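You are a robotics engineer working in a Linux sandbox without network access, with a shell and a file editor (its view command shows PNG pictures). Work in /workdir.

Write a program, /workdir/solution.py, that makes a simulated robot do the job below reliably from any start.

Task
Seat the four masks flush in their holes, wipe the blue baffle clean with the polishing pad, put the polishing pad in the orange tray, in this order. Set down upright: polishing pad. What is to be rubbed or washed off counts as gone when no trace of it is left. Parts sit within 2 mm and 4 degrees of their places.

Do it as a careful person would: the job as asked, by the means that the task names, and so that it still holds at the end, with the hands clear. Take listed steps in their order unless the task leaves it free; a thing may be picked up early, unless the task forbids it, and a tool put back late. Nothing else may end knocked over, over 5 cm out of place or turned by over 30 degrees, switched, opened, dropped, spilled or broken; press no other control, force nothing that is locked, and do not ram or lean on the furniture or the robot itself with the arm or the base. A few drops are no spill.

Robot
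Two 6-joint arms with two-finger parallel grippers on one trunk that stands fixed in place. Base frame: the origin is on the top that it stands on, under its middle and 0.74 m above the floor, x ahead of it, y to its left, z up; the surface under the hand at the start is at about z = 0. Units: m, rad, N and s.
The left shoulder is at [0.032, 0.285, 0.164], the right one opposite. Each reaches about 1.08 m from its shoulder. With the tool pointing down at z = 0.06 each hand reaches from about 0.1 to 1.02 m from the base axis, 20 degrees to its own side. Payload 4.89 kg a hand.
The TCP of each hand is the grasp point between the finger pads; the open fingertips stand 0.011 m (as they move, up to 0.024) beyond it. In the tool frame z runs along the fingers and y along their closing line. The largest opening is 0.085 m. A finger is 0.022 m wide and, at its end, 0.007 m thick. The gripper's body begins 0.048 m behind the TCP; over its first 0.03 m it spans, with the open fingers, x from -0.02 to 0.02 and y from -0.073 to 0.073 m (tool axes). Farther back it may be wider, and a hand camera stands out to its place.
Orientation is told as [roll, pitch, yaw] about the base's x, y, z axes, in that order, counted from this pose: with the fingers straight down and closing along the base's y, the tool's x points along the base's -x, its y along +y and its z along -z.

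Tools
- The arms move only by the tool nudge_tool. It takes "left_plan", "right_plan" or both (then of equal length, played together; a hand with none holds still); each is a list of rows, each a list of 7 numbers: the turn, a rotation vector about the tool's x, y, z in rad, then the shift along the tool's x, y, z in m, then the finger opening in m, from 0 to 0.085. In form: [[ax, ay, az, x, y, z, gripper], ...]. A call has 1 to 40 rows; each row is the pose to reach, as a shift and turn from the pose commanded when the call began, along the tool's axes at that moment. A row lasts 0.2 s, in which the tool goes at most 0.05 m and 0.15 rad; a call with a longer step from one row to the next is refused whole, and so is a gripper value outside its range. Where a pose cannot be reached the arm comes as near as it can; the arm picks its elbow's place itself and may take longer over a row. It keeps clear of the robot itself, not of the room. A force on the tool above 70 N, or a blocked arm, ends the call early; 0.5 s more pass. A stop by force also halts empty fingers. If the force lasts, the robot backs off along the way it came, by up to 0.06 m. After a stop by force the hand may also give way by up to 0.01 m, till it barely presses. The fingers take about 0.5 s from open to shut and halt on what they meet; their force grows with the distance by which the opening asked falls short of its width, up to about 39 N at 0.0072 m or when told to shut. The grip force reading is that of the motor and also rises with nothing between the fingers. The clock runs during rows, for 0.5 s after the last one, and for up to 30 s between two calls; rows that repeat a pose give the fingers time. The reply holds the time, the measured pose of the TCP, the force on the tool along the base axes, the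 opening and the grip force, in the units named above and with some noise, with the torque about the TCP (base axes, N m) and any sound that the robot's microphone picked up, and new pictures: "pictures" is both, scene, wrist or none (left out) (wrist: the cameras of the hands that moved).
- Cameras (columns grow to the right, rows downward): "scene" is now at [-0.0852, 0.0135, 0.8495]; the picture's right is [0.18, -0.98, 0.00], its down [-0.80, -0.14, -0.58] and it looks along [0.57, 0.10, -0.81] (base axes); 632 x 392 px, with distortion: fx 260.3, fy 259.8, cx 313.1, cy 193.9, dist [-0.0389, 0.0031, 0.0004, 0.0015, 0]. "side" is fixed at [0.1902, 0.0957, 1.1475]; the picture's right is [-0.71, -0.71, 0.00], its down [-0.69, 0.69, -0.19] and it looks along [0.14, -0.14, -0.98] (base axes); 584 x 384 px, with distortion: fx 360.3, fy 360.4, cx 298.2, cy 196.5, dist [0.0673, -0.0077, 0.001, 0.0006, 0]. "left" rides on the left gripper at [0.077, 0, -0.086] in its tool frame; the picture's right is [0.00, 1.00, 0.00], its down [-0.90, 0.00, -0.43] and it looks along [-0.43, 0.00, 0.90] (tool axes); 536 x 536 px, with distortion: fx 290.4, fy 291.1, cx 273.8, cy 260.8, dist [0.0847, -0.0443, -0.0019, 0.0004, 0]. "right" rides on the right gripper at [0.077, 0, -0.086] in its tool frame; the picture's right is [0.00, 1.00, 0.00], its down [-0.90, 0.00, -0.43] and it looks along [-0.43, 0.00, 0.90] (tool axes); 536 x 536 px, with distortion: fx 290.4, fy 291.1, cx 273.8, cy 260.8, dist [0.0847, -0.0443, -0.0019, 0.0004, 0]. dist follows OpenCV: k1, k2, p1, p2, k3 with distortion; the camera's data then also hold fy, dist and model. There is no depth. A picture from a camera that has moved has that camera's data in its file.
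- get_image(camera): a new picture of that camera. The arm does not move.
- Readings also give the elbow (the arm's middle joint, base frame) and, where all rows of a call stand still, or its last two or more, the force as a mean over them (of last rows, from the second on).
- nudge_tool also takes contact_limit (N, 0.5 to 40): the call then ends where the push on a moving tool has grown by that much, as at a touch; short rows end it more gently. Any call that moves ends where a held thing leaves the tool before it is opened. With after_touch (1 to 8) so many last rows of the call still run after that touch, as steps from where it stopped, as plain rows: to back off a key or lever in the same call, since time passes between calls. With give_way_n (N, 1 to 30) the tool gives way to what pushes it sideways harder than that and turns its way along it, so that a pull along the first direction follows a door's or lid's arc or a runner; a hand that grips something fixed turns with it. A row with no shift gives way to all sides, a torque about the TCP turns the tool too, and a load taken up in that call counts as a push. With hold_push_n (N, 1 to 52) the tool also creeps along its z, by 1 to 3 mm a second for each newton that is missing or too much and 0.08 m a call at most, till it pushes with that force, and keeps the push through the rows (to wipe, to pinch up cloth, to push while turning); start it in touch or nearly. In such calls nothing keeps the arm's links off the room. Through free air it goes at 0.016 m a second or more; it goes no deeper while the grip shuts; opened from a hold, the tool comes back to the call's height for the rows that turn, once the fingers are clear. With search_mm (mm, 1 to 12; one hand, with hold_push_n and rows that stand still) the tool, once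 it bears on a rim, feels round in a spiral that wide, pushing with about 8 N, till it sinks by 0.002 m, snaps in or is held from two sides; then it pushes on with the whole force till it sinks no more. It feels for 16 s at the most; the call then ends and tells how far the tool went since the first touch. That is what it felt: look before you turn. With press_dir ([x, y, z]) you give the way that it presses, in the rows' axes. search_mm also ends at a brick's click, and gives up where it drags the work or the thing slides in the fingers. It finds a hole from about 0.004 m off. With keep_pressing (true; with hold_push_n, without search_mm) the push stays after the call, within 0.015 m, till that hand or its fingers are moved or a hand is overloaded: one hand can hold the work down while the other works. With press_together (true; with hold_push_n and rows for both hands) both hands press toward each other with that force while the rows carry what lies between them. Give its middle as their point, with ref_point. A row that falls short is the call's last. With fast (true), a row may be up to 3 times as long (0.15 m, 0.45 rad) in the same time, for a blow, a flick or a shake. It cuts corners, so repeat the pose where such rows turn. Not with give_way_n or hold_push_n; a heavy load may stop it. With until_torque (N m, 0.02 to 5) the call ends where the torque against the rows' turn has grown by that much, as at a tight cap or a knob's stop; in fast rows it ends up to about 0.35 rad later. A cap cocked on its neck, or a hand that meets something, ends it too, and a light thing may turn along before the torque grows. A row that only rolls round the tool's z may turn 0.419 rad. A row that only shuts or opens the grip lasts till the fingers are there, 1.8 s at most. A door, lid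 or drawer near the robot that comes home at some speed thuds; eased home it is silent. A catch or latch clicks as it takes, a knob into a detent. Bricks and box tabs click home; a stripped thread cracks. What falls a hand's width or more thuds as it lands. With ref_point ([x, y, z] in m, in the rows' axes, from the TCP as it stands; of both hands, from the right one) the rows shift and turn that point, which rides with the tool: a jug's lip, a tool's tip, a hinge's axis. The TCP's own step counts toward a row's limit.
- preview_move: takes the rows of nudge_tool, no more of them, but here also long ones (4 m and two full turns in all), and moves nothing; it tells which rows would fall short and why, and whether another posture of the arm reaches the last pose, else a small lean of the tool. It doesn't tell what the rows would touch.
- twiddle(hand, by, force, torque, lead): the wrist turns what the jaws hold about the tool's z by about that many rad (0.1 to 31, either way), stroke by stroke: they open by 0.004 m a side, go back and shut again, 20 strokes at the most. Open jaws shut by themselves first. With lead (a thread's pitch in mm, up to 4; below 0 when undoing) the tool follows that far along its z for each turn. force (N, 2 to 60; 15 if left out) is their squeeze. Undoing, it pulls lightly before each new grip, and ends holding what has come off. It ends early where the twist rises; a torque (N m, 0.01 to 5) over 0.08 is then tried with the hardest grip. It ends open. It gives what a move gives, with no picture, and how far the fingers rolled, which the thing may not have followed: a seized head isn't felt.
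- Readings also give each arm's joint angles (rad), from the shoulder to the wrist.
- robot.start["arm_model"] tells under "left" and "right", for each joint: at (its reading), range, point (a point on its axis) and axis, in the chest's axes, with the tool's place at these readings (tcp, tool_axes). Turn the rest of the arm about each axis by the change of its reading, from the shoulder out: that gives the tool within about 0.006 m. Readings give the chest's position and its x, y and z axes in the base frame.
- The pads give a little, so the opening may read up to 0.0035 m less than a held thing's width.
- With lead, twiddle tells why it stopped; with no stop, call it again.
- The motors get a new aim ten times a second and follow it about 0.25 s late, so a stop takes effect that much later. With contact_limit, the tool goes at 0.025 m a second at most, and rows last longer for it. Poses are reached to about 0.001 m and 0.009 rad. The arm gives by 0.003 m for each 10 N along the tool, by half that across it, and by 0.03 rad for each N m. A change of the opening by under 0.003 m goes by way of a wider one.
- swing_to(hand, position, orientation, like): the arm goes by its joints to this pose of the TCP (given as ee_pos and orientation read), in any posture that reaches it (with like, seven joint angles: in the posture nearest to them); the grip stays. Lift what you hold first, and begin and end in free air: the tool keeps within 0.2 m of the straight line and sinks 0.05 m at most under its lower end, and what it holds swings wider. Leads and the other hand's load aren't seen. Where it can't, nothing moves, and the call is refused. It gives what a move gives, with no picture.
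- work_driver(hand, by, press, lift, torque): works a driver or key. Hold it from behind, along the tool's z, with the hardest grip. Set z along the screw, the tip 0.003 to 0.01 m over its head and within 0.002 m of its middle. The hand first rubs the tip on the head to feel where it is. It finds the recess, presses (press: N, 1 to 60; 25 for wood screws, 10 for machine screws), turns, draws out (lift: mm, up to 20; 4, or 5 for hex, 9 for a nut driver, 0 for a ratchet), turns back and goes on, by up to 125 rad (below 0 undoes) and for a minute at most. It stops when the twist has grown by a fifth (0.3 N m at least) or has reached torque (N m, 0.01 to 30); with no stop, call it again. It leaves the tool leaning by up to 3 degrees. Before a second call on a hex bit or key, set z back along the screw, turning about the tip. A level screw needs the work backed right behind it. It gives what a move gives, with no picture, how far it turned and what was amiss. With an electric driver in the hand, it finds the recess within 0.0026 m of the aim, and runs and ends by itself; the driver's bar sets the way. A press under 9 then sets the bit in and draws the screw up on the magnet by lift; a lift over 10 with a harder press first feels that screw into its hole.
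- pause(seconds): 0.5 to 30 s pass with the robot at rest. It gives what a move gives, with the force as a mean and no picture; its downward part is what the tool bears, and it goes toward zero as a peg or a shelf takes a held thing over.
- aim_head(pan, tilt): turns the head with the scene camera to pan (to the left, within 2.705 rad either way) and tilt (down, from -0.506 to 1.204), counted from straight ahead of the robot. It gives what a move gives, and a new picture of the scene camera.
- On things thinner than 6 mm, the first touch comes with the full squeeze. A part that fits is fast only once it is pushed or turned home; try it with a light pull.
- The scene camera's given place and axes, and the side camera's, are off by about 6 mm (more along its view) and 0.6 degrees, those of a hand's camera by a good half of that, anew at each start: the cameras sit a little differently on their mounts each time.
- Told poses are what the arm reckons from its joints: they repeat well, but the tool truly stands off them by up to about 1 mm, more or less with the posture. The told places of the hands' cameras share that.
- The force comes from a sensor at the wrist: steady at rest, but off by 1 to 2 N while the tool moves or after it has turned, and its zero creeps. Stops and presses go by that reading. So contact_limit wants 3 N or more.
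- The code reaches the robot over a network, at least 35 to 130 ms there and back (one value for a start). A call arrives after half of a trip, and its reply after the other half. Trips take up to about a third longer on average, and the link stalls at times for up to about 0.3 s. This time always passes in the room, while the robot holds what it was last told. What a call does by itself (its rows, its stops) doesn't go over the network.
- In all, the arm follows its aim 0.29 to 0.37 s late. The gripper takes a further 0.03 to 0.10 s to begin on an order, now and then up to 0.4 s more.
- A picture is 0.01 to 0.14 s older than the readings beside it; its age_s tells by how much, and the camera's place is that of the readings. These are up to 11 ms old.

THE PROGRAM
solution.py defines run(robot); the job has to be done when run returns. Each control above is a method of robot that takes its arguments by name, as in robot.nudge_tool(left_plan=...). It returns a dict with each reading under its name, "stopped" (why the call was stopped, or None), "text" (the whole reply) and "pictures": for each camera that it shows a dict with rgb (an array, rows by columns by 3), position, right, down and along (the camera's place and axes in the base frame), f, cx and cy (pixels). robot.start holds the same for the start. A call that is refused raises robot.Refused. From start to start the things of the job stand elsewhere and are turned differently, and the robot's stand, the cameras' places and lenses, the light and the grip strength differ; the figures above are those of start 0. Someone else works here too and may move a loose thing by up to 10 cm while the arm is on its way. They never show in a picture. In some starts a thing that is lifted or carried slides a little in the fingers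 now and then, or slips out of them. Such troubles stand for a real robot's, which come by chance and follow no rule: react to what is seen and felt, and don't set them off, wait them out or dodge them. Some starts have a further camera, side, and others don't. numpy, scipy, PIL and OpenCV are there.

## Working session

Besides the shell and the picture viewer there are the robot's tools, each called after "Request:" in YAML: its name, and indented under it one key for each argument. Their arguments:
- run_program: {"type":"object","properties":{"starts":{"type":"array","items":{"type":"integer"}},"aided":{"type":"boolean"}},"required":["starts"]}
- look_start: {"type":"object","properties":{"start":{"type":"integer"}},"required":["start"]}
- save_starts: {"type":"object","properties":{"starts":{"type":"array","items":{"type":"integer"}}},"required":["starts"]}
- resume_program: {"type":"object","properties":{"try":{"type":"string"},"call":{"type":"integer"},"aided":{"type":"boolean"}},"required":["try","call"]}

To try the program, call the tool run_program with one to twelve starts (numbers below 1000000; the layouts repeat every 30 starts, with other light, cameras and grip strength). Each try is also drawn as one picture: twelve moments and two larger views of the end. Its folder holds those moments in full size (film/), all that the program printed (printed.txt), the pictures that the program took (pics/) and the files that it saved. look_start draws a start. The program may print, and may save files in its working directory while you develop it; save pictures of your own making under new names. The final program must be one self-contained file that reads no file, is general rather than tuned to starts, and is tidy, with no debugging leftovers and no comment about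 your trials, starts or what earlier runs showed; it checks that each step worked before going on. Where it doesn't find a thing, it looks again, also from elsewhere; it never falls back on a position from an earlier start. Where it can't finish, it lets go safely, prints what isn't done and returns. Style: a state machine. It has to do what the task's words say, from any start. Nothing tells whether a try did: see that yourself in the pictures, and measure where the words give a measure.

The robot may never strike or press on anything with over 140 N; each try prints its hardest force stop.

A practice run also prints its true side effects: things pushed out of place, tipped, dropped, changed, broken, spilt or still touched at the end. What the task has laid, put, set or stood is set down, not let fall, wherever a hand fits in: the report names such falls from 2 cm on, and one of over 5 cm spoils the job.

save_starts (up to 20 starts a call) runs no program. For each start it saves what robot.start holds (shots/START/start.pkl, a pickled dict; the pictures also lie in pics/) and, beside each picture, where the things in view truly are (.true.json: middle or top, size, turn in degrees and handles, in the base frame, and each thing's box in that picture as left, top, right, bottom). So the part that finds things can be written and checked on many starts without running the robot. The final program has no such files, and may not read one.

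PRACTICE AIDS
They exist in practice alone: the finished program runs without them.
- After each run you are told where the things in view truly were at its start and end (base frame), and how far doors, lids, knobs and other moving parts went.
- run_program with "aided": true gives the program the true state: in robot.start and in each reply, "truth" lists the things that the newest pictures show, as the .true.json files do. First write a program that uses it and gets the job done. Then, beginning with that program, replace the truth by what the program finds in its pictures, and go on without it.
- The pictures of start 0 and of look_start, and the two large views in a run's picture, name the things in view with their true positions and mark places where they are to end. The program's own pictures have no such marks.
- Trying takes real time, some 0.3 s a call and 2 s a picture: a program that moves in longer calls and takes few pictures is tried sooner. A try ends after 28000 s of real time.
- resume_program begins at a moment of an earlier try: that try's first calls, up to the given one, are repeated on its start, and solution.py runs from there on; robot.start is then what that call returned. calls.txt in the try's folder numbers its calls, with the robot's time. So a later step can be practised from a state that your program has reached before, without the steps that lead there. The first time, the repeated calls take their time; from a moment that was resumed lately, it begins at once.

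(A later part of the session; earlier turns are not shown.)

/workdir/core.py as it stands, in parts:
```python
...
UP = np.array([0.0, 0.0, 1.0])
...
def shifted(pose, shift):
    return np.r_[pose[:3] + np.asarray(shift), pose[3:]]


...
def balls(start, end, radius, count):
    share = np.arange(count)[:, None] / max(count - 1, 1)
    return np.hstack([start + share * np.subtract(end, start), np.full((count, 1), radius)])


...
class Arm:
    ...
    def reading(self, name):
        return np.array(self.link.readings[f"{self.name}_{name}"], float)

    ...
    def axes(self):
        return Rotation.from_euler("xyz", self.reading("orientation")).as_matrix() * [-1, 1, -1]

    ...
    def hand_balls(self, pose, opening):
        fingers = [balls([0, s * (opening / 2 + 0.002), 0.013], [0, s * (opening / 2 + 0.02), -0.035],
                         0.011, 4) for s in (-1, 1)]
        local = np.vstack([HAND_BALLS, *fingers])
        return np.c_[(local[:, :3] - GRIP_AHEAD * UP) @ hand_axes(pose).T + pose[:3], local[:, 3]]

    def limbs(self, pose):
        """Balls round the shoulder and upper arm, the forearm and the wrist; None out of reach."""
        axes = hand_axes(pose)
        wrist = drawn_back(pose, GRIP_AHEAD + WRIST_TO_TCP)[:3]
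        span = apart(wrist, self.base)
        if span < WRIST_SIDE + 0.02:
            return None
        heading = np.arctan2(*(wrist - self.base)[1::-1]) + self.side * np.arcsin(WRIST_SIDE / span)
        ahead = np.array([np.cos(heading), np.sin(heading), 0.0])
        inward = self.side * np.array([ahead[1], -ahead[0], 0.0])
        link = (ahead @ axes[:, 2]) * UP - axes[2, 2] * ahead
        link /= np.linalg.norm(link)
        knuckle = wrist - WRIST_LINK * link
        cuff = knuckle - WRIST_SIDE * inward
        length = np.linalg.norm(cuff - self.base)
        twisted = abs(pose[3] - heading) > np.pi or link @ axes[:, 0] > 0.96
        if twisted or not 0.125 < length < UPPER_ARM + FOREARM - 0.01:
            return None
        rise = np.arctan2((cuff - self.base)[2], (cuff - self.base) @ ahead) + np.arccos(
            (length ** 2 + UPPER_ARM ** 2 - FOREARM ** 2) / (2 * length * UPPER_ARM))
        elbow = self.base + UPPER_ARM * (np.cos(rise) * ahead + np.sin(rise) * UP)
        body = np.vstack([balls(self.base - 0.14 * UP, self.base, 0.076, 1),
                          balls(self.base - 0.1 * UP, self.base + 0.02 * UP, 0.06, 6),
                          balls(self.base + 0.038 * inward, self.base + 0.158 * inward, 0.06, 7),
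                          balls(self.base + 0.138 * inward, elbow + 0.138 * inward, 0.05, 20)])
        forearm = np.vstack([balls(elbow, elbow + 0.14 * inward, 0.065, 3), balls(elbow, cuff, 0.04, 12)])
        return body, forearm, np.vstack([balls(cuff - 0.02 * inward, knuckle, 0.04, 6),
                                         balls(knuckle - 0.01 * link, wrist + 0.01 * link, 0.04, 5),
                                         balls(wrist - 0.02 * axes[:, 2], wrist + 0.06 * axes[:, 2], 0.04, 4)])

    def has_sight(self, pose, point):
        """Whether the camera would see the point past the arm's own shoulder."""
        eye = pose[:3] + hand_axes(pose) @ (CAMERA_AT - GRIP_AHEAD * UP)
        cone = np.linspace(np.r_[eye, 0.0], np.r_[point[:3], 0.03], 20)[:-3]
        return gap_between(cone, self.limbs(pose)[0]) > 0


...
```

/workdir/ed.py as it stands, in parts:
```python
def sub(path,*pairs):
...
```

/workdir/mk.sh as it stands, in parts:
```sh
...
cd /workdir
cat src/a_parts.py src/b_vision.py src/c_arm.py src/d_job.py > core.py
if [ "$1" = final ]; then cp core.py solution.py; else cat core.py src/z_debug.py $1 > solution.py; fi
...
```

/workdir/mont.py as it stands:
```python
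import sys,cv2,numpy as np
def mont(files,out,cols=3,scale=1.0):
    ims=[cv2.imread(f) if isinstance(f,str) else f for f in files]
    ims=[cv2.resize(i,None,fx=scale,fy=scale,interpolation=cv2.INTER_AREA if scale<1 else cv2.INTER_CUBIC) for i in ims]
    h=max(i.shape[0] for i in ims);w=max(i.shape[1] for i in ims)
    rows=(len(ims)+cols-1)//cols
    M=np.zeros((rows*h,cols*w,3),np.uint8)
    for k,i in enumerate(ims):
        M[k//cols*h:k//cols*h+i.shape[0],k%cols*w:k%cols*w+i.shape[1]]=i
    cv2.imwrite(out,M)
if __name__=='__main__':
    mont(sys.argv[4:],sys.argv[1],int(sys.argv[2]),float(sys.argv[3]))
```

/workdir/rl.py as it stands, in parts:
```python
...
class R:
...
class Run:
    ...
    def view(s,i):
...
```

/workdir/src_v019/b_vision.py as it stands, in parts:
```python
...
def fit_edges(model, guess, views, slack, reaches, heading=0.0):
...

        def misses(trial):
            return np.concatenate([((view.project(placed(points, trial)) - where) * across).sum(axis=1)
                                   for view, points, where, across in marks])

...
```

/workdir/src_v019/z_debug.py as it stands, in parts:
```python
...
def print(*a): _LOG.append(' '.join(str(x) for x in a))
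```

Request:
run_program:
  starts: [65,66,67,68,69,70,71,72,73,74,75,76]
  aided: true

```text
start 65: the program ran to its end; ended at 401 s after 185 calls; force stops 0; side effects: none; picture: runs/021_start65/film.png
truly, at the start (base frame, m): woofer mask middle [0.21, 0.362, 0.014], turned -79.0 degrees; woofer mask middle [0.492, 0.356, 0.014], turned -102.0 degrees; tweeter mask middle [0.217, -0.259, 0.014], turned -53.0 degrees; port mask middle [0.115, -0.245, 0.013], turned -104.0 degrees; polishing pad middle [0.39, -0.236, 0.03], turned -79.0 degrees; blue baffle middle [0.302, 0.035, 0.014], turned -90.0 degrees; orange tray top [0.365, -0.37, 0.004], turned -90.0 degrees; leaflet middle [0.568, 0.014, 0.133], turned -85.0 degrees; orange tray middle [0.365, -0.37, 0.009], turned -90.0 degrees; notebook middle [0.6, -0.435, 0.007], turned -6.0 degrees
truly, at the end (base frame, m): woofer mask middle [0.331, -0.048, 0.031], turned -79.0 degrees; woofer mask middle [0.33, 0.162, 0.031], turned -102.0 degrees; tweeter mask middle [0.331, 0.057, 0.031], turned -90.0 degrees; port mask middle [0.331, -0.14, 0.03], turned -91.0 degrees; polishing pad middle [0.363, -0.368, 0.034], turned -78.0 degrees; blue baffle middle [0.302, 0.035, 0.014], turned -90.0 degrees; orange tray top [0.365, -0.37, 0.004], turned -90.0 degrees; orange tray middle [0.365, -0.37, 0.009], turned -90.0 degrees; pen pot middle [0.61, 0.535, 0.049], turned -90.0 degrees; notebook middle [0.6, -0.435, 0.007], turned -6.0 degrees
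Done: masks seated, baffle clean, pad upright in the tray.

start 66: the program ran to its end; ended at 505 s after 225 calls; force stops 0; side effects: none; picture: runs/021_start66/film.png
truly, at the start (base frame, m): woofer mask middle [0.214, 0.371, 0.014], turned -62.0 degrees; woofer mask middle [0.469, 0.378, 0.014], turned -79.0 degrees; tweeter mask middle [0.24, -0.255, 0.014], turned -55.0 degrees; port mask middle [0.212, -0.392, 0.013], turned -100.0 degrees; polishing pad middle [0.333, -0.256, 0.03], turned -91.0 degrees; blue baffle middle [0.302, 0.035, 0.014], turned -90.0 degrees; orange tray top [0.365, -0.37, 0.004], turned -90.0 degrees; leaflet middle [0.541, 0.0, 0.133], turned -89.0 degrees; notebook middle [0.6, -0.435, 0.007], turned -6.0 degrees; orange tray middle [0.365, -0.37, 0.009], turned -90.0 degrees
truly, at the end (base frame, m): woofer mask middle [0.331, -0.048, 0.031], turned -60.0 degrees; woofer mask middle [0.331, 0.162, 0.031], turned -86.0 degrees; tweeter mask middle [0.33, 0.058, 0.031], turned -90.0 degrees; port mask middle [0.33, -0.139, 0.03], turned -90.0 degrees; polishing pad middle [0.365, -0.368, 0.034], turned -135.0 degrees; blue baffle middle [0.302, 0.035, 0.014], turned -90.0 degrees; orange tray top [0.365, -0.37, 0.004], turned -90.0 degrees; orange tray middle [0.365, -0.37, 0.009], turned -90.0 degrees; pen pot middle [0.61, 0.535, 0.049], turned -90.0 degrees; notebook middle [0.6, -0.435, 0.007], turned -6.0 degrees
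Done: masks seated, baffle clean, pad upright in the tray.

start 67: the program ran to its end; ended at 419 s after 181 calls; force stops 0; side effects: none; picture: runs/021_start67/film.png
truly, at the start (base frame, m): woofer mask middle [0.256, 0.359, 0.014], turned -109.0 degrees; woofer mask middle [0.439, 0.343, 0.014], turned -117.0 degrees; tweeter mask middle [0.19, -0.251, 0.014], turned -80.0 degrees; port mask middle [0.239, -0.403, 0.013], turned -111.0 degrees; polishing pad middle [0.356, -0.26, 0.03], turned -90.0 degrees; blue baffle middle [0.302, 0.035, 0.014], turned -90.0 degrees; orange tray top [0.365, -0.37, 0.004], turned -90.0 degrees; leaflet middle [0.574, 0.031, 0.133], turned -87.0 degrees; notebook middle [0.6, -0.435, 0.007], turned -6.0 degrees; orange tray middle [0.365, -0.37, 0.009], turned -90.0 degrees
truly, at the end (base frame, m): woofer mask middle [0.331, -0.049, 0.031], turned -109.0 degrees; woofer mask middle [0.331, 0.162, 0.031], turned -117.0 degrees; tweeter mask middle [0.331, 0.057, 0.031], turned -89.0 degrees; port mask middle [0.33, -0.141, 0.03], turned -89.0 degrees; polishing pad middle [0.362, -0.37, 0.034], turned -105.0 degrees; blue baffle middle [0.302, 0.034, 0.014], turned -90.0 degrees; orange tray top [0.365, -0.37, 0.004], turned -90.0 degrees; orange tray middle [0.365, -0.37, 0.009], turned -90.0 degrees; pen pot middle [0.61, 0.535, 0.049], turned -90.0 degrees; notebook middle [0.6, -0.435, 0.007], turned -6.0 degrees
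Done: masks seated, baffle clean, pad upright in the tray.

start 68: the program ran to its end; ended at 407 s after 189 calls; force stops 0; side effects: none; picture: runs/021_start68/film.png
truly, at the start (base frame, m): woofer mask middle [0.184, 0.339, 0.014], turned -85.0 degrees; woofer mask middle [0.353, 0.348, 0.014], turned -102.0 degrees; tweeter mask middle [0.208, -0.25, 0.014], turned -58.0 degrees; port mask middle [0.246, -0.367, 0.013], turned -106.0 degrees; polishing pad middle [0.38, -0.245, 0.03], turned -83.0 degrees; blue baffle middle [0.302, 0.035, 0.014], turned -90.0 degrees; orange tray top [0.365, -0.37, 0.004], turned -90.0 degrees; notebook middle [0.6, -0.435, 0.007], turned -6.0 degrees; leaflet middle [0.578, -0.036, 0.133], turned -89.0 degrees; orange tray middle [0.365, -0.37, 0.009], turned -90.0 degrees; pen pot middle [0.61, 0.535, 0.049], turned -90.0 degrees
truly, at the end (base frame, m): woofer mask middle [0.331, -0.049, 0.031], turned -84.0 degrees; woofer mask middle [0.33, 0.161, 0.031], turned -103.0 degrees; tweeter mask middle [0.331, 0.056, 0.031], turned -90.0 degrees; port mask middle [0.33, -0.141, 0.03], turned -90.0 degrees; polishing pad middle [0.364, -0.37, 0.034], turned -132.0 degrees; blue baffle middle [0.302, 0.034, 0.014], turned -90.0 degrees; orange tray top [0.365, -0.37, 0.004], turned -90.0 degrees; orange tray middle [0.365, -0.37, 0.009], turned -90.0 degrees; pen pot middle [0.61, 0.535, 0.049], turned -90.0 degrees; notebook middle [0.6, -0.435, 0.007], turned -6.0 degrees
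Done: masks seated, baffle clean, pad upright in the tray.

start 69: the program ran to its end; ended at 457 s after 192 calls; force stops 0; side effects: none; picture: runs/021_start69/film.png
truly, at the start (base frame, m): woofer mask middle [0.25, 0.389, 0.014], turned -79.0 degrees; woofer mask middle [0.521, 0.366, 0.014], turned -60.0 degrees; tweeter mask middle [0.238, -0.261, 0.014], turned -65.0 degrees; port mask middle [0.134, -0.241, 0.013], turned -127.0 degrees; polishing pad middle [0.422, -0.261, 0.03], turned -120.0 degrees; blue baffle middle [0.302, 0.035, 0.014], turned -90.0 degrees; orange tray top [0.365, -0.37, 0.004], turned -90.0 degrees; leaflet middle [0.596, -0.046, 0.133], turned -85.0 degrees; notebook middle [0.6, -0.435, 0.007], turned -6.0 degrees; orange tray middle [0.365, -0.37, 0.009], turned -90.0 degrees; pen pot middle [0.61, 0.535, 0.049], turned -90.0 degrees
truly, at the end (base frame, m): woofer mask middle [0.33, -0.048, 0.031], turned -78.0 degrees; woofer mask middle [0.329, 0.163, 0.031], turned -59.0 degrees; tweeter mask middle [0.33, 0.058, 0.031], turned -90.0 degrees; port mask middle [0.33, -0.139, 0.03], turned -90.0 degrees; polishing pad middle [0.364, -0.369, 0.034], turned -120.0 degrees; blue baffle middle [0.302, 0.035, 0.014], turned -90.0 degrees; orange tray top [0.365, -0.37, 0.004], turned -90.0 degrees; orange tray middle [0.365, -0.37, 0.009], turned -90.0 degrees; pen pot middle [0.61, 0.535, 0.049], turned -90.0 degrees; notebook middle [0.6, -0.435, 0.007], turned -6.0 degrees
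Done: masks seated, baffle clean, pad upright in the tray.

start 70: the program ran to its end; ended at 408 s after 179 calls; force stops 0; side effects: none; picture: runs/021_start70/film.png
truly, at the start (base frame, m): woofer mask middle [0.238, 0.373, 0.014], turned -84.0 degrees; woofer mask middle [0.483, 0.339, 0.014], turned -97.0 degrees; tweeter mask middle [0.239, -0.257, 0.014], turned -60.0 degrees; port mask middle [0.224, -0.387, 0.013], turned -102.0 degrees; polishing pad middle [0.382, -0.248, 0.03], turned -119.0 degrees; blue baffle middle [0.302, 0.035, 0.014], turned -90.0 degrees; orange tray top [0.365, -0.37, 0.004], turned -90.0 degrees; notebook middle [0.6, -0.435, 0.007], turned -6.0 degrees; leaflet middle [0.577, -0.032, 0.133], turned -95.0 degrees; orange tray middle [0.365, -0.37, 0.009], turned -90.0 degrees
truly, at the end (base frame, m): woofer mask middle [0.33, -0.049, 0.031], turned -79.0 degrees; woofer mask middle [0.33, 0.162, 0.031], turned -97.0 degrees; tweeter mask middle [0.331, 0.057, 0.031], turned -90.0 degrees; port mask middle [0.33, -0.14, 0.03], turned -90.0 degrees; polishing pad middle [0.366, -0.365, 0.034], turned -165.0 degrees; blue baffle middle [0.302, 0.035, 0.014], turned -90.0 degrees; orange tray top [0.365, -0.37, 0.004], turned -90.0 degrees; orange tray middle [0.365, -0.37, 0.009], turned -90.0 degrees; pen pot middle [0.61, 0.535, 0.049], turned -90.0 degrees; notebook middle [0.6, -0.435, 0.007], turned -6.0 degrees
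Done: masks seated, baffle clean, pad upright in the tray.

start 71: the program ran to its end; ended at 435 s after 201 calls; force stops 0; side effects: none; picture: runs/021_start71/film.png
truly, at the start (base frame, m): woofer mask middle [0.241, 0.394, 0.014], turned -118.0 degrees; woofer mask middle [0.483, 0.337, 0.014], turned -96.0 degrees; tweeter mask middle [0.277, -0.255, 0.014], turned -59.0 degrees; port mask middle [0.222, -0.366, 0.013], turned -92.0 degrees; polishing pad middle [0.374, -0.238, 0.03], turned -85.0 degrees; blue baffle middle [0.302, 0.035, 0.014], turned -90.0 degrees; orange tray top [0.365, -0.37, 0.004], turned -90.0 degrees; leaflet middle [0.59, 0.035, 0.133], turned -85.0 degrees; orange tray middle [0.365, -0.37, 0.009], turned -90.0 degrees; notebook middle [0.6, -0.435, 0.007], turned -6.0 degrees
truly, at the end (base frame, m): woofer mask middle [0.33, -0.048, 0.031], turned -113.0 degrees; woofer mask middle [0.33, 0.162, 0.031], turned -94.0 degrees; tweeter mask middle [0.331, 0.056, 0.031], turned -90.0 degrees; port mask middle [0.33, -0.14, 0.03], turned -90.0 degrees; polishing pad middle [0.362, -0.366, 0.034], turned -96.0 degrees; blue baffle middle [0.302, 0.035, 0.014], turned -90.0 degrees; orange tray top [0.365, -0.37, 0.004], turned -90.0 degrees; orange tray middle [0.365, -0.37, 0.009], turned -90.0 degrees; pen pot middle [0.61, 0.535, 0.049], turned -90.0 degrees; notebook middle [0.6, -0.435, 0.007], turned -6.0 degrees
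Done: masks seated, baffle clean, pad upright in the tray.

start 72: the program ran to its end; ended at 453 s after 201 calls; force stops 0; side effects: none; picture: runs/021_start72/film.png
truly, at the start (base frame, m): woofer mask middle [0.244, 0.383, 0.014], turned -116.0 degrees; woofer mask middle [0.435, 0.378, 0.014], turned -59.0 degrees; tweeter mask middle [0.24, -0.255, 0.014], turned -55.0 degrees; port mask middle [0.191, -0.38, 0.013], turned -105.0 degrees; polishing pad middle [0.371, -0.26, 0.03], turned -76.0 degrees; blue baffle middle [0.302, 0.035, 0.014], turned -90.0 degrees; orange tray top [0.365, -0.37, 0.004], turned -90.0 degrees; leaflet middle [0.58, -0.027, 0.133], turned -98.0 degrees; orange tray middle [0.365, -0.37, 0.009], turned -90.0 degrees; notebook middle [0.6, -0.435, 0.007], turned -6.0 degrees; pen pot middle [0.61, 0.535, 0.049], turned -90.0 degrees
truly, at the end (base frame, m): woofer mask middle [0.33, -0.049, 0.031], turned -116.0 degrees; woofer mask middle [0.329, 0.161, 0.031], turned -53.0 degrees; tweeter mask middle [0.33, 0.057, 0.031], turned -90.0 degrees; port mask middle [0.33, -0.14, 0.03], turned -90.0 degrees; polishing pad middle [0.364, -0.371, 0.034], turned -121.0 degrees; blue baffle middle [0.302, 0.034, 0.014], turned -90.0 degrees; orange tray top [0.365, -0.37, 0.004], turned -90.0 degrees; orange tray middle [0.365, -0.37, 0.009], turned -90.0 degrees; pen pot middle [0.61, 0.535, 0.049], turned -90.0 degrees; notebook middle [0.6, -0.435, 0.007], turned -6.0 degrees
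Done: masks seated, baffle clean, pad upright in the tray.

start 73: the program ran to its end; ended at 434 s after 190 calls; force stops 0; side effects: none; picture: runs/021_start73/film.png
truly, at the start (base frame, m): woofer mask middle [0.243, 0.383, 0.014], turned -108.0 degrees; woofer mask middle [0.447, 0.374, 0.014], turned -128.0 degrees; tweeter mask middle [0.226, -0.256, 0.014], turned -53.0 degrees; port mask middle [0.253, -0.394, 0.013], turned -104.0 degrees; polishing pad middle [0.361, -0.27, 0.03], turned -94.0 degrees; blue baffle middle [0.302, 0.035, 0.014], turned -90.0 degrees; orange tray top [0.365, -0.37, 0.004], turned -90.0 degrees; leaflet middle [0.554, -0.075, 0.133], turned -89.0 degrees; notebook middle [0.6, -0.435, 0.007], turned -6.0 degrees; orange tray middle [0.365, -0.37, 0.009], turned -90.0 degrees
truly, at the end (base frame, m): woofer mask middle [0.33, -0.048, 0.031], turned -108.0 degrees; woofer mask middle [0.33, 0.162, 0.031], turned -127.0 degrees; tweeter mask middle [0.33, 0.057, 0.031], turned -90.0 degrees; port mask middle [0.331, -0.14, 0.03], turned -90.0 degrees; polishing pad middle [0.365, -0.369, 0.034], turned -93.0 degrees; blue baffle middle [0.302, 0.035, 0.014], turned -90.0 degrees; orange tray top [0.365, -0.37, 0.004], turned -90.0 degrees; orange tray middle [0.365, -0.37, 0.009], turned -90.0 degrees; pen pot middle [0.61, 0.535, 0.049], turned -90.0 degrees; notebook middle [0.6, -0.435, 0.007], turned -6.0 degrees; leaflet middle [0.554, -0.075, 0.133], turned -89.0 degrees
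Done: masks seated, baffle clean, pad upright in the tray.

start 74: the program ran to its end; ended at 389 s after 177 calls; force stops 0; side effects: none; picture: runs/021_start74/film.png
truly, at the start (base frame, m): woofer mask middle [0.236, 0.372, 0.014], turned -77.0 degrees; woofer mask middle [0.425, 0.331, 0.014], turned -101.0 degrees; tweeter mask middle [0.262, -0.252, 0.014], turned -58.0 degrees; port mask middle [0.229, -0.351, 0.013], turned -126.0 degrees; polishing pad middle [0.381, -0.258, 0.03], turned -75.0 degrees; blue baffle middle [0.302, 0.035, 0.014], turned -90.0 degrees; orange tray top [0.365, -0.37, 0.004], turned -90.0 degrees; leaflet middle [0.564, -0.025, 0.133], turned -93.0 degrees; orange tray middle [0.365, -0.37, 0.009], turned -90.0 degrees; notebook middle [0.6, -0.435, 0.007], turned -6.0 degrees
truly, at the end (base frame, m): woofer mask middle [0.33, -0.048, 0.031], turned -77.0 degrees; woofer mask middle [0.33, 0.162, 0.031], turned -101.0 degrees; tweeter mask middle [0.331, 0.057, 0.031], turned -90.0 degrees; port mask middle [0.33, -0.14, 0.03], turned -90.0 degrees; polishing pad middle [0.363, -0.369, 0.034], turned -120.0 degrees; blue baffle middle [0.302, 0.035, 0.014], turned -90.0 degrees; orange tray top [0.365, -0.37, 0.004], turned -90.0 degrees; orange tray middle [0.365, -0.37, 0.009], turned -90.0 degrees; pen pot middle [0.61, 0.535, 0.049], turned -90.0 degrees; notebook middle [0.6, -0.435, 0.007], turned -6.0 degrees
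Done: masks seated, baffle clean, pad upright in the tray.

start 75: the program ran to its end; ended at 390 s after 181 calls; force stops 0; side effects: none; picture: runs/021_start75/film.png
truly, at the start (base frame, m): woofer mask middle [0.236, 0.379, 0.014], turned -89.0 degrees; woofer mask middle [0.419, 0.37, 0.014], turned -55.0 degrees; tweeter mask middle [0.23, -0.261, 0.014], turned -67.0 degrees; port mask middle [0.225, -0.347, 0.013], turned -90.0 degrees; polishing pad middle [0.411, -0.253, 0.03], turned -88.0 degrees; blue baffle middle [0.302, 0.035, 0.014], turned -90.0 degrees; orange tray top [0.365, -0.37, 0.004], turned -90.0 degrees; leaflet middle [0.534, 0.058, 0.133], turned -90.0 degrees; notebook middle [0.6, -0.435, 0.007], turned -6.0 degrees; orange tray middle [0.365, -0.37, 0.009], turned -90.0 degrees
truly, at the end (base frame, m): woofer mask middle [0.331, -0.049, 0.031], turned -89.0 degrees; woofer mask middle [0.33, 0.162, 0.031], turned -55.0 degrees; tweeter mask middle [0.33, 0.057, 0.031], turned -90.0 degrees; port mask middle [0.33, -0.14, 0.03], turned -90.0 degrees; polishing pad middle [0.364, -0.371, 0.034], turned -88.0 degrees; blue baffle middle [0.302, 0.035, 0.014], turned -90.0 degrees; orange tray top [0.365, -0.37, 0.004], turned -90.0 degrees; orange tray middle [0.365, -0.37, 0.009], turned -90.0 degrees; pen pot middle [0.61, 0.535, 0.049], turned -90.0 degrees; notebook middle [0.6, -0.435, 0.007], turned -6.0 degrees
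Done: masks seated, baffle clean, pad upright in the tray.

start 76: the program ran to its end; ended at 461 s after 225 calls; force stops 0; side effects: none; picture: runs/021_start76/film.png
truly, at the start (base frame, m): woofer mask middle [0.261, 0.389, 0.014], turned -97.0 degrees; woofer mask middle [0.428, 0.357, 0.014], turned -124.0 degrees; tweeter mask middle [0.238, -0.258, 0.014], turned -52.0 degrees; port mask middle [0.241, -0.367, 0.013], turned -127.0 degrees; polishing pad middle [0.39, -0.237, 0.03], turned -83.0 degrees; blue baffle middle [0.302, 0.035, 0.014], turned -90.0 degrees; orange tray top [0.365, -0.37, 0.004], turned -90.0 degrees; notebook middle [0.6, -0.435, 0.007], turned -6.0 degrees; leaflet middle [0.559, 0.042, 0.133], turned -84.0 degrees; orange tray middle [0.365, -0.37, 0.009], turned -90.0 degrees
truly, at the end (base frame, m): woofer mask middle [0.331, 0.161, 0.031], turned -102.0 degrees; woofer mask middle [0.33, -0.048, 0.031], turned -124.0 degrees; tweeter mask middle [0.329, 0.057, 0.031], turned -90.0 degrees; port mask middle [0.33, -0.14, 0.03], turned -90.0 degrees; polishing pad middle [0.365, -0.369, 0.034], turned -97.0 degrees; blue baffle middle [0.302, 0.035, 0.014], turned -90.0 degrees; orange tray top [0.365, -0.37, 0.004], turned -90.0 degrees; orange tray middle [0.365, -0.37, 0.009], turned -90.0 degrees; pen pot middle [0.61, 0.535, 0.049], turned -90.0 degrees; notebook middle [0.6, -0.435, 0.007], turned -6.0 degrees
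Done: masks seated, baffle clean, pad upright in the tray.
```

```bash
cd /workdir; python3 odd.py 021 | grep -v "bears on the rim" | cut -c1-210
```

```text
== 021_start65
[254s c115 v39] ALIGN right  held port [ 329.6 -138.8 40.8] [-180. -3.3 0. ] s0.88 d [0.1 0.2 0.6] [-0. -3.5 -0. ] TRUE [0.33, -0.139, 0.049] yaw 0.0 tilt 0
== 021_start66
[105s c44 v16] ALIGN left  held woofe [329.5 -47. 32.8] [ 2.1 -0.6 -0.6] s0.92 d [-0.2 -0. -7.2] [ 0.3 -0.6 -0.5] TRUE [0.329, -0.048, 0.04] yaw 30.0 tilt 0
[139s c67 v24] CARRY left  held woofe [322.6 303.3 27. ] [-0.1 1.4 -5. ] s0.91 d [ 3.7 0.7 -13.1] [-1. 1.4 -5. ] TRUE [0.322, 0.302, 0.035] yaw 7.0 tilt 5
[139s c67 v24] CARRY left carry: the woofer mask met something on its way
[345s c156 v51] WIPE right  held polis [ 263.6 -202.4 33.7] [-45.1 -1.9 -2. ] s0.82 d [ 5.8 -1.1 -15.8] [-0.4 -1.9 -1.6] TRUE [0.264, -0.202, 0.047] yaw -45.0 tilt 2
[345s c156 v51] WIPE right wipe: the polishing pad met something on its way
== 021_start67
[287s c122 v41] CHECK_SEAT right  CHECK port [ 330.2 -140.6 23.3] [0.5 0.1 0.2] s0.71 d [-0.8 -0.4 0.1] hi 0.2 TRUE [0.33, -0.141, 0.03] yaw 1.0 tilt 0
== 021_start68
== 021_start69
[192s c82 v29] APPROACH right the tweeter mask is not where it was seen; looking again
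== 021_start70
[342s c144 v45] CHECK_WIPE right  held polis [267.3 22.6 49.4] [-44.9 0. 0.7] s0.91 d [-0.3 0.3 -2.9] [0. 0.1 0.8] TRUE [0.268, 0.023, 0.063] yaw -75.0 tilt 0
== 021_start71
[283s c136 v46] WIPE right  held polis [ 257.4 -199.2 37.5] [-44.5 0.3 0.4] s0.80 d [ 0.3 0.6 -13.2] [-0.1 0.3 0.6] TRUE [0.258, -0.2, 0.051] yaw -45.0 tilt 0
[283s c136 v46] WIPE right wipe: the polishing pad met something on its way
== 021_start72
[135s c65 v23] CARRY left  held woofe [320.4 303.6 25.6] [0.8 1.4 2.2] s0.94 d [ -1.2 1. -13.5] [0.2 1.5 2.2] TRUE [0.322, 0.303, 0.033] yaw 32.0 tilt 3
[135s c65 v23] CARRY left carry: the woofer mask met something on its way
[259s c109 v35] ALIGN right  held tweet [329.5 56.9 35.5] [ 9.8 -0.1 -1.2] s0.98 d [-0.5 0.1 -5.3] [ 9.9 -0.1 -1.1] TRUE [0.33, 0.056, 0.043] yaw 10.0 tilt 0
== 021_start73
[127s c57 v21] APPROACH left the woofer mask is not where it was seen; looking again
== 021_start74
== 021_start75
== 021_start76
[80s c42 v15] CHECK_GRIP left  held woofe [260.1 386.6 6.7] [-0.6 -0.2 -0.3] s0.95 d [ -1. -0.8 -12.9] [-0.5 -0.3 -0.4] TRUE [0.261, 0.388, 0.015] yaw -11.0 tilt 0
[80s c42 v15] CHECK_GRIP left the woofer mask has slid in the fingers
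[87s c48 v17] APPROACH left the woofer mask is not where it was seen; looking again
[165s c83 v29] GRIP left  nudge {} w 0.0175 woofe [183.1 433.4 13.2] [ 0.4 -0.1 -0.1] s1.00 ["left hand out of reach, approached as far as the arm can: row 3 (row 3: the arm would meet the robot's body; short b
[328s c166 v56] CHECK_GRIP right  held polis [ 390.6 -237.3 18.3] [ 1.5 -0.3 -2.3] s0.83 d [ 0.3 -0.5 -12.9] [ 2. -0.3 -2.1] TRUE [0.39, -0.237, 0.03] yaw 14.0 tilt 0
[328s c166 v56] CHECK_GRIP right the polishing pad has slid in the fingers
```

```bash
cd /workdir && for r in 020_start58 021_start76; do grep -B5 -A8 "out of reach" runs/$r/log.txt | sed 's/  */ /g' | cut -c1-330; done; grep -l "out of reach" runs/0*/log.txt
```

```text
[93s cpu18 c48 v17] APPROACH left
 note woofe [158.8 365.6 6.1] [-0.6 -0. 0. ] s1.76
 grasp [0.1588 0.3656 0.0248] [-30. 50.] room [0.052 0. ] TRUE [0.16, 0.365, 0.014] yaw 9.0 tilt 0
[98s cpu20 c51 v18] GRIP left
 nudge {'contact_limit': 8.0} F [-0.3 -0.2 0.6] w 0.0377 [ 0.1586 0.3659 0.0249 -0.527 0.876 ] 
 nudge {} F [-0.4 -0.5 -0.6] w 0.0177 woofe [160. 365.8 12.1] [-0.7 0. 0. ] s1.00 ["left hand out of reach, approached as far as the arm can: row 3 (row 3: the arm would meet the robot's body; short by 0.007 m and 0.0 rad)"]
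[107s cpu20 c55 v18] CHECK_GRIP left
 held woofe [159.8 365.5 12.1] [-0.6 -0. 0. ] s0.68 d [-0.2 -0.3 -0. ] [ 0.1 -0. 0. ] TRUE [0.161, 0.365, 0.02] yaw 9.0 tilt 0
 note 
[107s cpu21 c56 v19] CARRY left
 nudge {'contact_limit': 5.0} F [ 0.2 0.2 -0.1] w 0.0177 woofe [327.2 -48.7 41. ] [-29.2 -0. 0. ] s1.00 
[130s cpu21 c57 v19] ALIGN left
 held woofe [327.7 -50.3 39.9] [-32. -5.2 -3.1] s0.92 d [ 0.6 -1.6 -1.1] [-2.8 -5.2 -3.2] TRUE [0.329, -0.05, 0.048] yaw -17.0 tilt 6
 nudge {'contact_limit': 10.0} F [-0.3 0.2 -0.8] w 0.0177 woofe [328.6 -47.2 31.7] [-31.9 -0.1 -0.1] s1.00 
[160s cpu27 c80 v28] APPROACH left
 note woofe [183.3 433.8 6.5] [ 0.3 0. -0. ] s1.78
 grasp [0.1833 0.4338 0.0253] [-30. 44.] room [0.054 0. ] TRUE [0.184, 0.435, 0.014] yaw -11.0 tilt 0
[165s cpu29 c83 v29] GRIP left
 nudge {'contact_limit': 8.0} F [ 0.1 -0.1 -0.1] w 0.0384 [ 0.183 0.4333 0.0252 -0.524 0.768 ] 
 nudge {} F [-0.1 -0.1 -1.4] w 0.0175 woofe [183.1 433.4 13.2] [ 0.4 -0.1 -0.1] s1.00 ["left hand out of reach, approached as far as the arm can: row 3 (row 3: the arm would meet the robot's body; short by 0.006 m and 0.0 rad)"]
[174s cpu29 c87 v29] CHECK_GRIP left
 held woofe [182.2 432.5 13.3] [ 0.1 -0.1 -0.1] s0.71 d [-0.9 -0.9 0.1] [-0.3 -0. 0. ] TRUE [0.183, 0.433, 0.021] yaw -12.0 tilt 0
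 note 
[174s cpu30 c88 v30] CARRY left
 nudge {'contact_limit': 5.0} F [-0.7 1.1 -0.5] w 0.0175 woofe [331.4 161.3 42.5] [ 0.1 -0. 0. ] s1.00 
[191s cpu30 c89 v30] ALIGN left
 held woofe [331.3 161. 42.5] [-0.1 -0. 0. ] s0.95 d [-0.1 -0.3 0.1] [-0.2 -0. -0. ] TRUE [0.332, 0.162, 0.051] yaw -11.0 tilt 0
 nudge {'contact_limit': 10.0} F [ 0.5 -0.3 0.9] w 0.0175 woofe [330.3 159.6 32.4] [-0.1 -0. 0. ] s1.00 
runs/008_start0/log.txt
runs/008_start1/log.txt
runs/008_start2/log.txt
runs/008_start3/log.txt
runs/017_start38/log.txt
runs/020_start58/log.txt
runs/021_start76/log.txt
```

```bash
cd /workdir && cat > t22.py <<'E'
from rl import *
for d,i in (('020_start58',18),('021_start76',29)):
    r=Run(d); r.view(i); a=r.job.arm
    a.base=np.add(r.meta[i]['readings']['chest position'],R.start['arm_model'][a.name]['point'][0])
    print(d,a.pose,a.reading('joint angles'),a.base)
    for dz in (-0.006,0,0.006,0.015,0.03):
        p=shifted(a.pose,dz*UP); body,fore,wrist=a.limbs(p); hand=a.hand_balls(p,0.04)
        def g(A,B):
            D=cdist(A[:,:3],B[:,:3])-A[:,3:]-B[:,3]; return round(D.min(),3),tuple(int(x) for x in np.unravel_index(D.argmin(),D.shape))
        print('  ',dz,'hand-body',*g(hand,body),'wrist-body',*g(wrist,body),'hand-fore',*g(hand,fore),'fore-shoulder',*g(fore[8:],body[:14]))
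E
python3 t22.py; grep -h "out of reach" runs/017_start38/log.txt | cut -c1-250; grep -c preview runs/0{17,18,19,20,21}*/log.txt | grep -v :0
```

```text
020_start58 [ 0.1597  0.366   0.0309 -0.527   0.876 ] [ 0.063 -0.033  0.     2.567  1.712  1.918 -0.309] [0.06   0.4199 0.1639]
   -0.006 hand-body 0.027 (16, 0) wrist-body 0.114 (6, 19) hand-fore 0.083 (0, 14) fore-shoulder 0.118 (5, 6)
   0 hand-body 0.027 (16, 0) wrist-body 0.117 (6, 19) hand-fore 0.083 (0, 14) fore-shoulder 0.12 (5, 6)
   0.006 hand-body 0.028 (16, 0) wrist-body 0.119 (6, 19) hand-fore 0.083 (0, 14) fore-shoulder 0.122 (5, 6)
   0.015 hand-body 0.029 (16, 0) wrist-body 0.123 (6, 19) hand-fore 0.083 (0, 14) fore-shoulder 0.125 (4, 6)
   0.03 hand-body 0.033 (16, 0) wrist-body 0.13 (6, 19) hand-fore 0.083 (0, 14) fore-shoulder 0.131 (4, 6)
021_start76 [ 0.1833  0.4333  0.0323 -0.527   0.766 ] [-0.216 -0.162  0.     2.648  1.873  2.065 -0.585] [0.0601 0.42   0.164 ]
   -0.006 hand-body 0.025 (16, 0) wrist-body 0.086 (6, 18) hand-fore 0.054 (5, 14) fore-shoulder 0.087 (5, 6)
   0 hand-body 0.025 (16, 0) wrist-body 0.089 (6, 18) hand-fore 0.054 (5, 14) fore-shoulder 0.089 (5, 6)
   0.006 hand-body 0.025 (16, 0) wrist-body 0.092 (6, 18) hand-fore 0.054 (5, 14) fore-shoulder 0.092 (5, 6)
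   0.015 hand-body 0.027 (16, 0) wrist-body 0.097 (6, 18) hand-fore 0.054 (5, 14) fore-shoulder 0.096 (5, 6)
   0.03 hand-body 0.031 (16, 0) wrist-body 0.105 (6, 18) hand-fore 0.054 (5, 14) fore-shoulder 0.104 (5, 6)
   nudge {'contact_limit': 6.30684832466157} F [1.5 0.  0.5] w 0.012 port  [143.6 152.1  41.1] [-156.1    0.1   -0.1] s1.00  ['right hand out of reach, approached as far as the arm can: row 37 (row 37: the arm would meet the other arm; short by 0.007
   nudge {} F [-0.3  0.1 -0.2] w 0.012 port  [143.9 152.   42.8] [-156.1    0.1   -0.1] s1.00  ['right hand out of reach, approached as far as the arm can: row 1 (row 1: the arm would meet the other arm; short by 0.004 m and 0.0 rad)']
   nudge {} F [ 1.3 -0.3  0.4] w 0.0851 [0.2743 0.3071 0.0813 0.293  0.398 ]  ['right hand out of reach, approached as far as the arm can: row 12 (row 12: the arm would meet the other arm; short by 0.007 m and 0.0 rad)']
   nudge {} F [0.9 0.2 0.5] w 0.0851 [0.2568 0.3042 0.0941 0.291  0.164 ]  ['right hand out of reach, approached as far as the arm can: row 3 (row 3: the arm would meet the other arm; short by 0.007 m and 0.07 rad)']
   nudge {} F [1.7 0.6 0.5] w 0.0851 [0.2495 0.325  0.0906 0.597  0.19  ]  ['right hand out of reach, approached as far as the arm can: row 3 (row 3: the arm would meet the other arm; short by 0.01 m and 0.087 rad)']
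   nudge {} F [ 0.2 -0.2  0.8] w 0.0851 [0.2574 0.2892 0.0917 0.002  0.166 ]  ['right hand out of reach, approached as far as the arm can: row 3 (row 3: the arm would meet the other arm; short by 0.006 m and 0.07 rad)']
   nudge {} F [0.9 0.1 0.4] w 0.0851 [0.2739 0.3083 0.0822 0.297  0.391 ]  ['right hand out of reach, approached as far as the arm can: row 12 (row 12: the arm would meet the other arm; short by 0.006 m and 0.0 rad)']
   nudge {} F [1.2 0.  0.5] w 0.0851 [0.2568 0.3055 0.0942 0.293  0.167 ]  ['right hand out of reach, approached as far as the arm can: row 3 (row 3: the arm would meet the other arm; short by 0.007 m and 0.07 rad)']
   nudge {} F [1.2 0.8 0.6] w 0.0851 [0.2499 0.3256 0.0901 0.6    0.197 ]  ['right hand out of reach, approached as far as the arm can: row 3 (row 3: the arm would meet the other arm; short by 0.01 m and 0.087 rad)']
   nudge {} F [ 0.  -0.4  0.1] w 0.0851 [ 0.2582  0.2894  0.0922 -0.005   0.162 ]  ['right hand out of reach, approached as far as the arm can: row 3 (row 3: the arm would meet the other arm; short by 0.006 m and 0.07 rad)']
   nudge {} F [1.1 0.4 0.8] w 0.0851 [0.2736 0.3065 0.0805 0.291  0.394 ]  ['right hand out of reach, approached as far as the arm can: row 12 (row 12: the arm would meet the other arm; short by 0.007 m and 0.0 rad)']
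   nudge {} F [0.9 0.3 0.7] w 0.0851 [0.2568 0.3044 0.094  0.29   0.164 ]  ['right hand out of reach, approached as far as the arm can: row 3 (row 3: the arm would meet the other arm; short by 0.007 m and 0.07 rad)']
   nudge {} F [1.5 0.2 0.3] w 0.0851 [0.2494 0.3249 0.0918 0.595  0.19  ]  ['right hand out of reach, approached as far as the arm can: row 3 (row 3: the arm would meet the other arm; short by 0.009 m and 0.087 rad)']
   nudge {} F [ 0.6 -0.2  0.3] w 0.0851 [0.2573 0.2887 0.0921 0.     0.162 ]  ['right hand out of reach, approached as far as the arm can: row 3 (row 3: the arm would meet the other arm; short by 0.007 m and 0.07 rad)']
   nudge {} F [1.  0.3 0.4] w 0.0851 [0.2563 0.3064 0.0915 0.299  0.175 ]  ['right hand out of reach, approached as far as the arm can: row 3 (row 3: the arm would meet the other arm; short by 0.008 m and 0.07 rad)']
   nudge {} F [1.3 0.1 0.5] w 0.0851 [0.2496 0.3252 0.0902 0.599  0.192 ]  ['right hand out of reach, approached as far as the arm can: row 3 (row 3: the arm would meet the other arm; short by 0.01 m and 0.087 rad)']
   nudge {} F [0.6 0.1 0.2] w 0.0851 [ 0.2578  0.2888  0.0924 -0.004   0.164 ]  ['right hand out of reach, approached as far as the arm can: row 3 (row 3: the arm would meet the other arm; short by 0.006 m and 0.07 rad)']
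```

```bash
cd /workdir && sed -n 823p core.py; python3 - <<'E'
from ed import sub
sub('src/c_arm.py',('        return body, forearm, np.vstack([balls(cuff','    def has_sight'),'''        joints = np.vstack([balls(cuff - 0.02 * inward, knuckle, 0.04, 6),
                            balls(knuckle - 0.01 * link, wrist + 0.01 * link, 0.04, 5),
                            balls(wrist - 0.02 * axes[:, 2], wrist + 0.06 * axes[:, 2], 0.04, 4)])
        return body, forearm, joints

''')
E
./mk.sh final; python3 - <<'E'
import ast,re,collections
s=open('/workdir/solution.py').read(); t=ast.parse(s)
words=collections.Counter(re.findall(r'[A-Za-z_]\w*',s))
names=set()
for n in ast.walk(t):
    if isinstance(n,(ast.FunctionDef,ast.ClassDef)): names.add(n.name)
    elif isinstance(n,ast.Name) and isinstance(n.ctx,ast.Store): names.add(n.id)
    elif isinstance(n,ast.Attribute) and isinstance(n.ctx,ast.Store): names.add(n.attr)
    elif isinstance(n,ast.alias): names.add(n.asname or n.name)
print('once:',[n for n in names if words[n]<2 and words[n.upper()]<1])
for f in ast.walk(t):
    if isinstance(f,ast.FunctionDef):
        st={n.id for n in ast.walk(f) if isinstance(n,ast.Name) and isinstance(n.ctx,ast.Store)}|{a.arg for a in f.args.args}
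        ld={n.id for n in ast.walk(f) if isinstance(n,ast.Name) and isinstance(n.ctx,ast.Load)}
        if st-ld-{'_','self'}: print(f.name,st-ld)
print([n for n in names if n.isupper() and words[n]<2])
print(len(s.splitlines()), re.findall(r'(?i)truth|open\(|pickle|debug|practice|trial\b',s))
E
grep -n "#" solution.py | grep -v "# ---" | cut -c1-130; rm -rf src_v022; cp -r src src_v022
```

```text
                                         balls(wrist - 0.02 * axes[:, 2], wrist + 0.06 * axes[:, 2], 0.04, 4)])
once: []
[]
1704 ['trial', 'trial', 'open(', 'open(', 'open(', 'open(', 'open(']
26:# The robot (m, rad).
28:WIDE_OPEN, EMPTY = 0.085, 0.006            # openings of the fingers
29:GRIP_AHEAD = 0.012                         # from the TCP to the grip point
30:TIP_AHEAD = 0.012                          # from the grip point to the nearly shut tips
33:GAZE = 0.15                                # lean at which the free part of the view is plumb
34:LEAN_LIMITS = (-0.55, 1.05)                # within which the gripper stays over its fingertips
35:OWN_BODY_GAP = 0.036                       # the arm refuses to come nearer to itself
37:# The bench that the arms have to stay within (m).
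39:TALL = 0.28                                # what may stand behind the baffle
42:# Forces (N).
133:PAD_RINGS = np.array([[0.0238, 0.0], [0.016, 0.034], [0.0128, 0.0426]])    # radius, height
135:# What can lie on its side: its tilt and height then, and the colours of its knob and its plate.
137:RIGHTS_ITSELF = 0.55                       # the tilt from which they drop back on their base
139:MASKS = (WOOFER, WOOFER, TWEETER, PORT)    # in the leaflet's order
141:BAFFLE_TOP = 0.023                         # nominal; measured before it is relied on
142:HOLE_PLAY = 0.0014                         # from a mask's outline to the rim of its hole
187:# How far the six numbers of a thing's pose may be off before a fit.
316:        return (red + yellow > 0.15) | (bright < 0.45) & (yellow > -0.25)     # an open hole
670:        self.askew = abs(level - nearest)                  # the tilt that no lean takes out
709:        self.holes = None                  # as this arm measures them
837:        self.baffle = None                 # x, y, yaw
839:        self.seated = {}                   # hole's number -> the mask seen seated in it
965:MOST_VISITS = 12                           # of one state within one step of the job
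967:SLIDE = 0.004                              # of a load in the fingers, from which on it matters
968:STRIP = -0.045                             # from the baffle's middle to its strip without holes
982:        self.hole = None                   # number of the hole that is being filled
983:        self.shape = None                  # what is being fetched
988:        self.handled = set()               # shapes that have been lifted, and so may have fallen
1124:                thing = tray                               # only a part of it shows
1547:        if not self.dirt.any():                            # none shows, so all the plain strip is wiped
```

```bash
cd /workdir && sed -i 's/def misses(trial)/def misses(moved)/; s/placed(points, trial)/placed(points, moved)/' src/b_vision.py && ./mk.sh final && grep -c trial solution.py; md5sum solution.py
```

```text
0
86fbd27ab1ac5e2d09316a5c2bc04a14  solution.py
```

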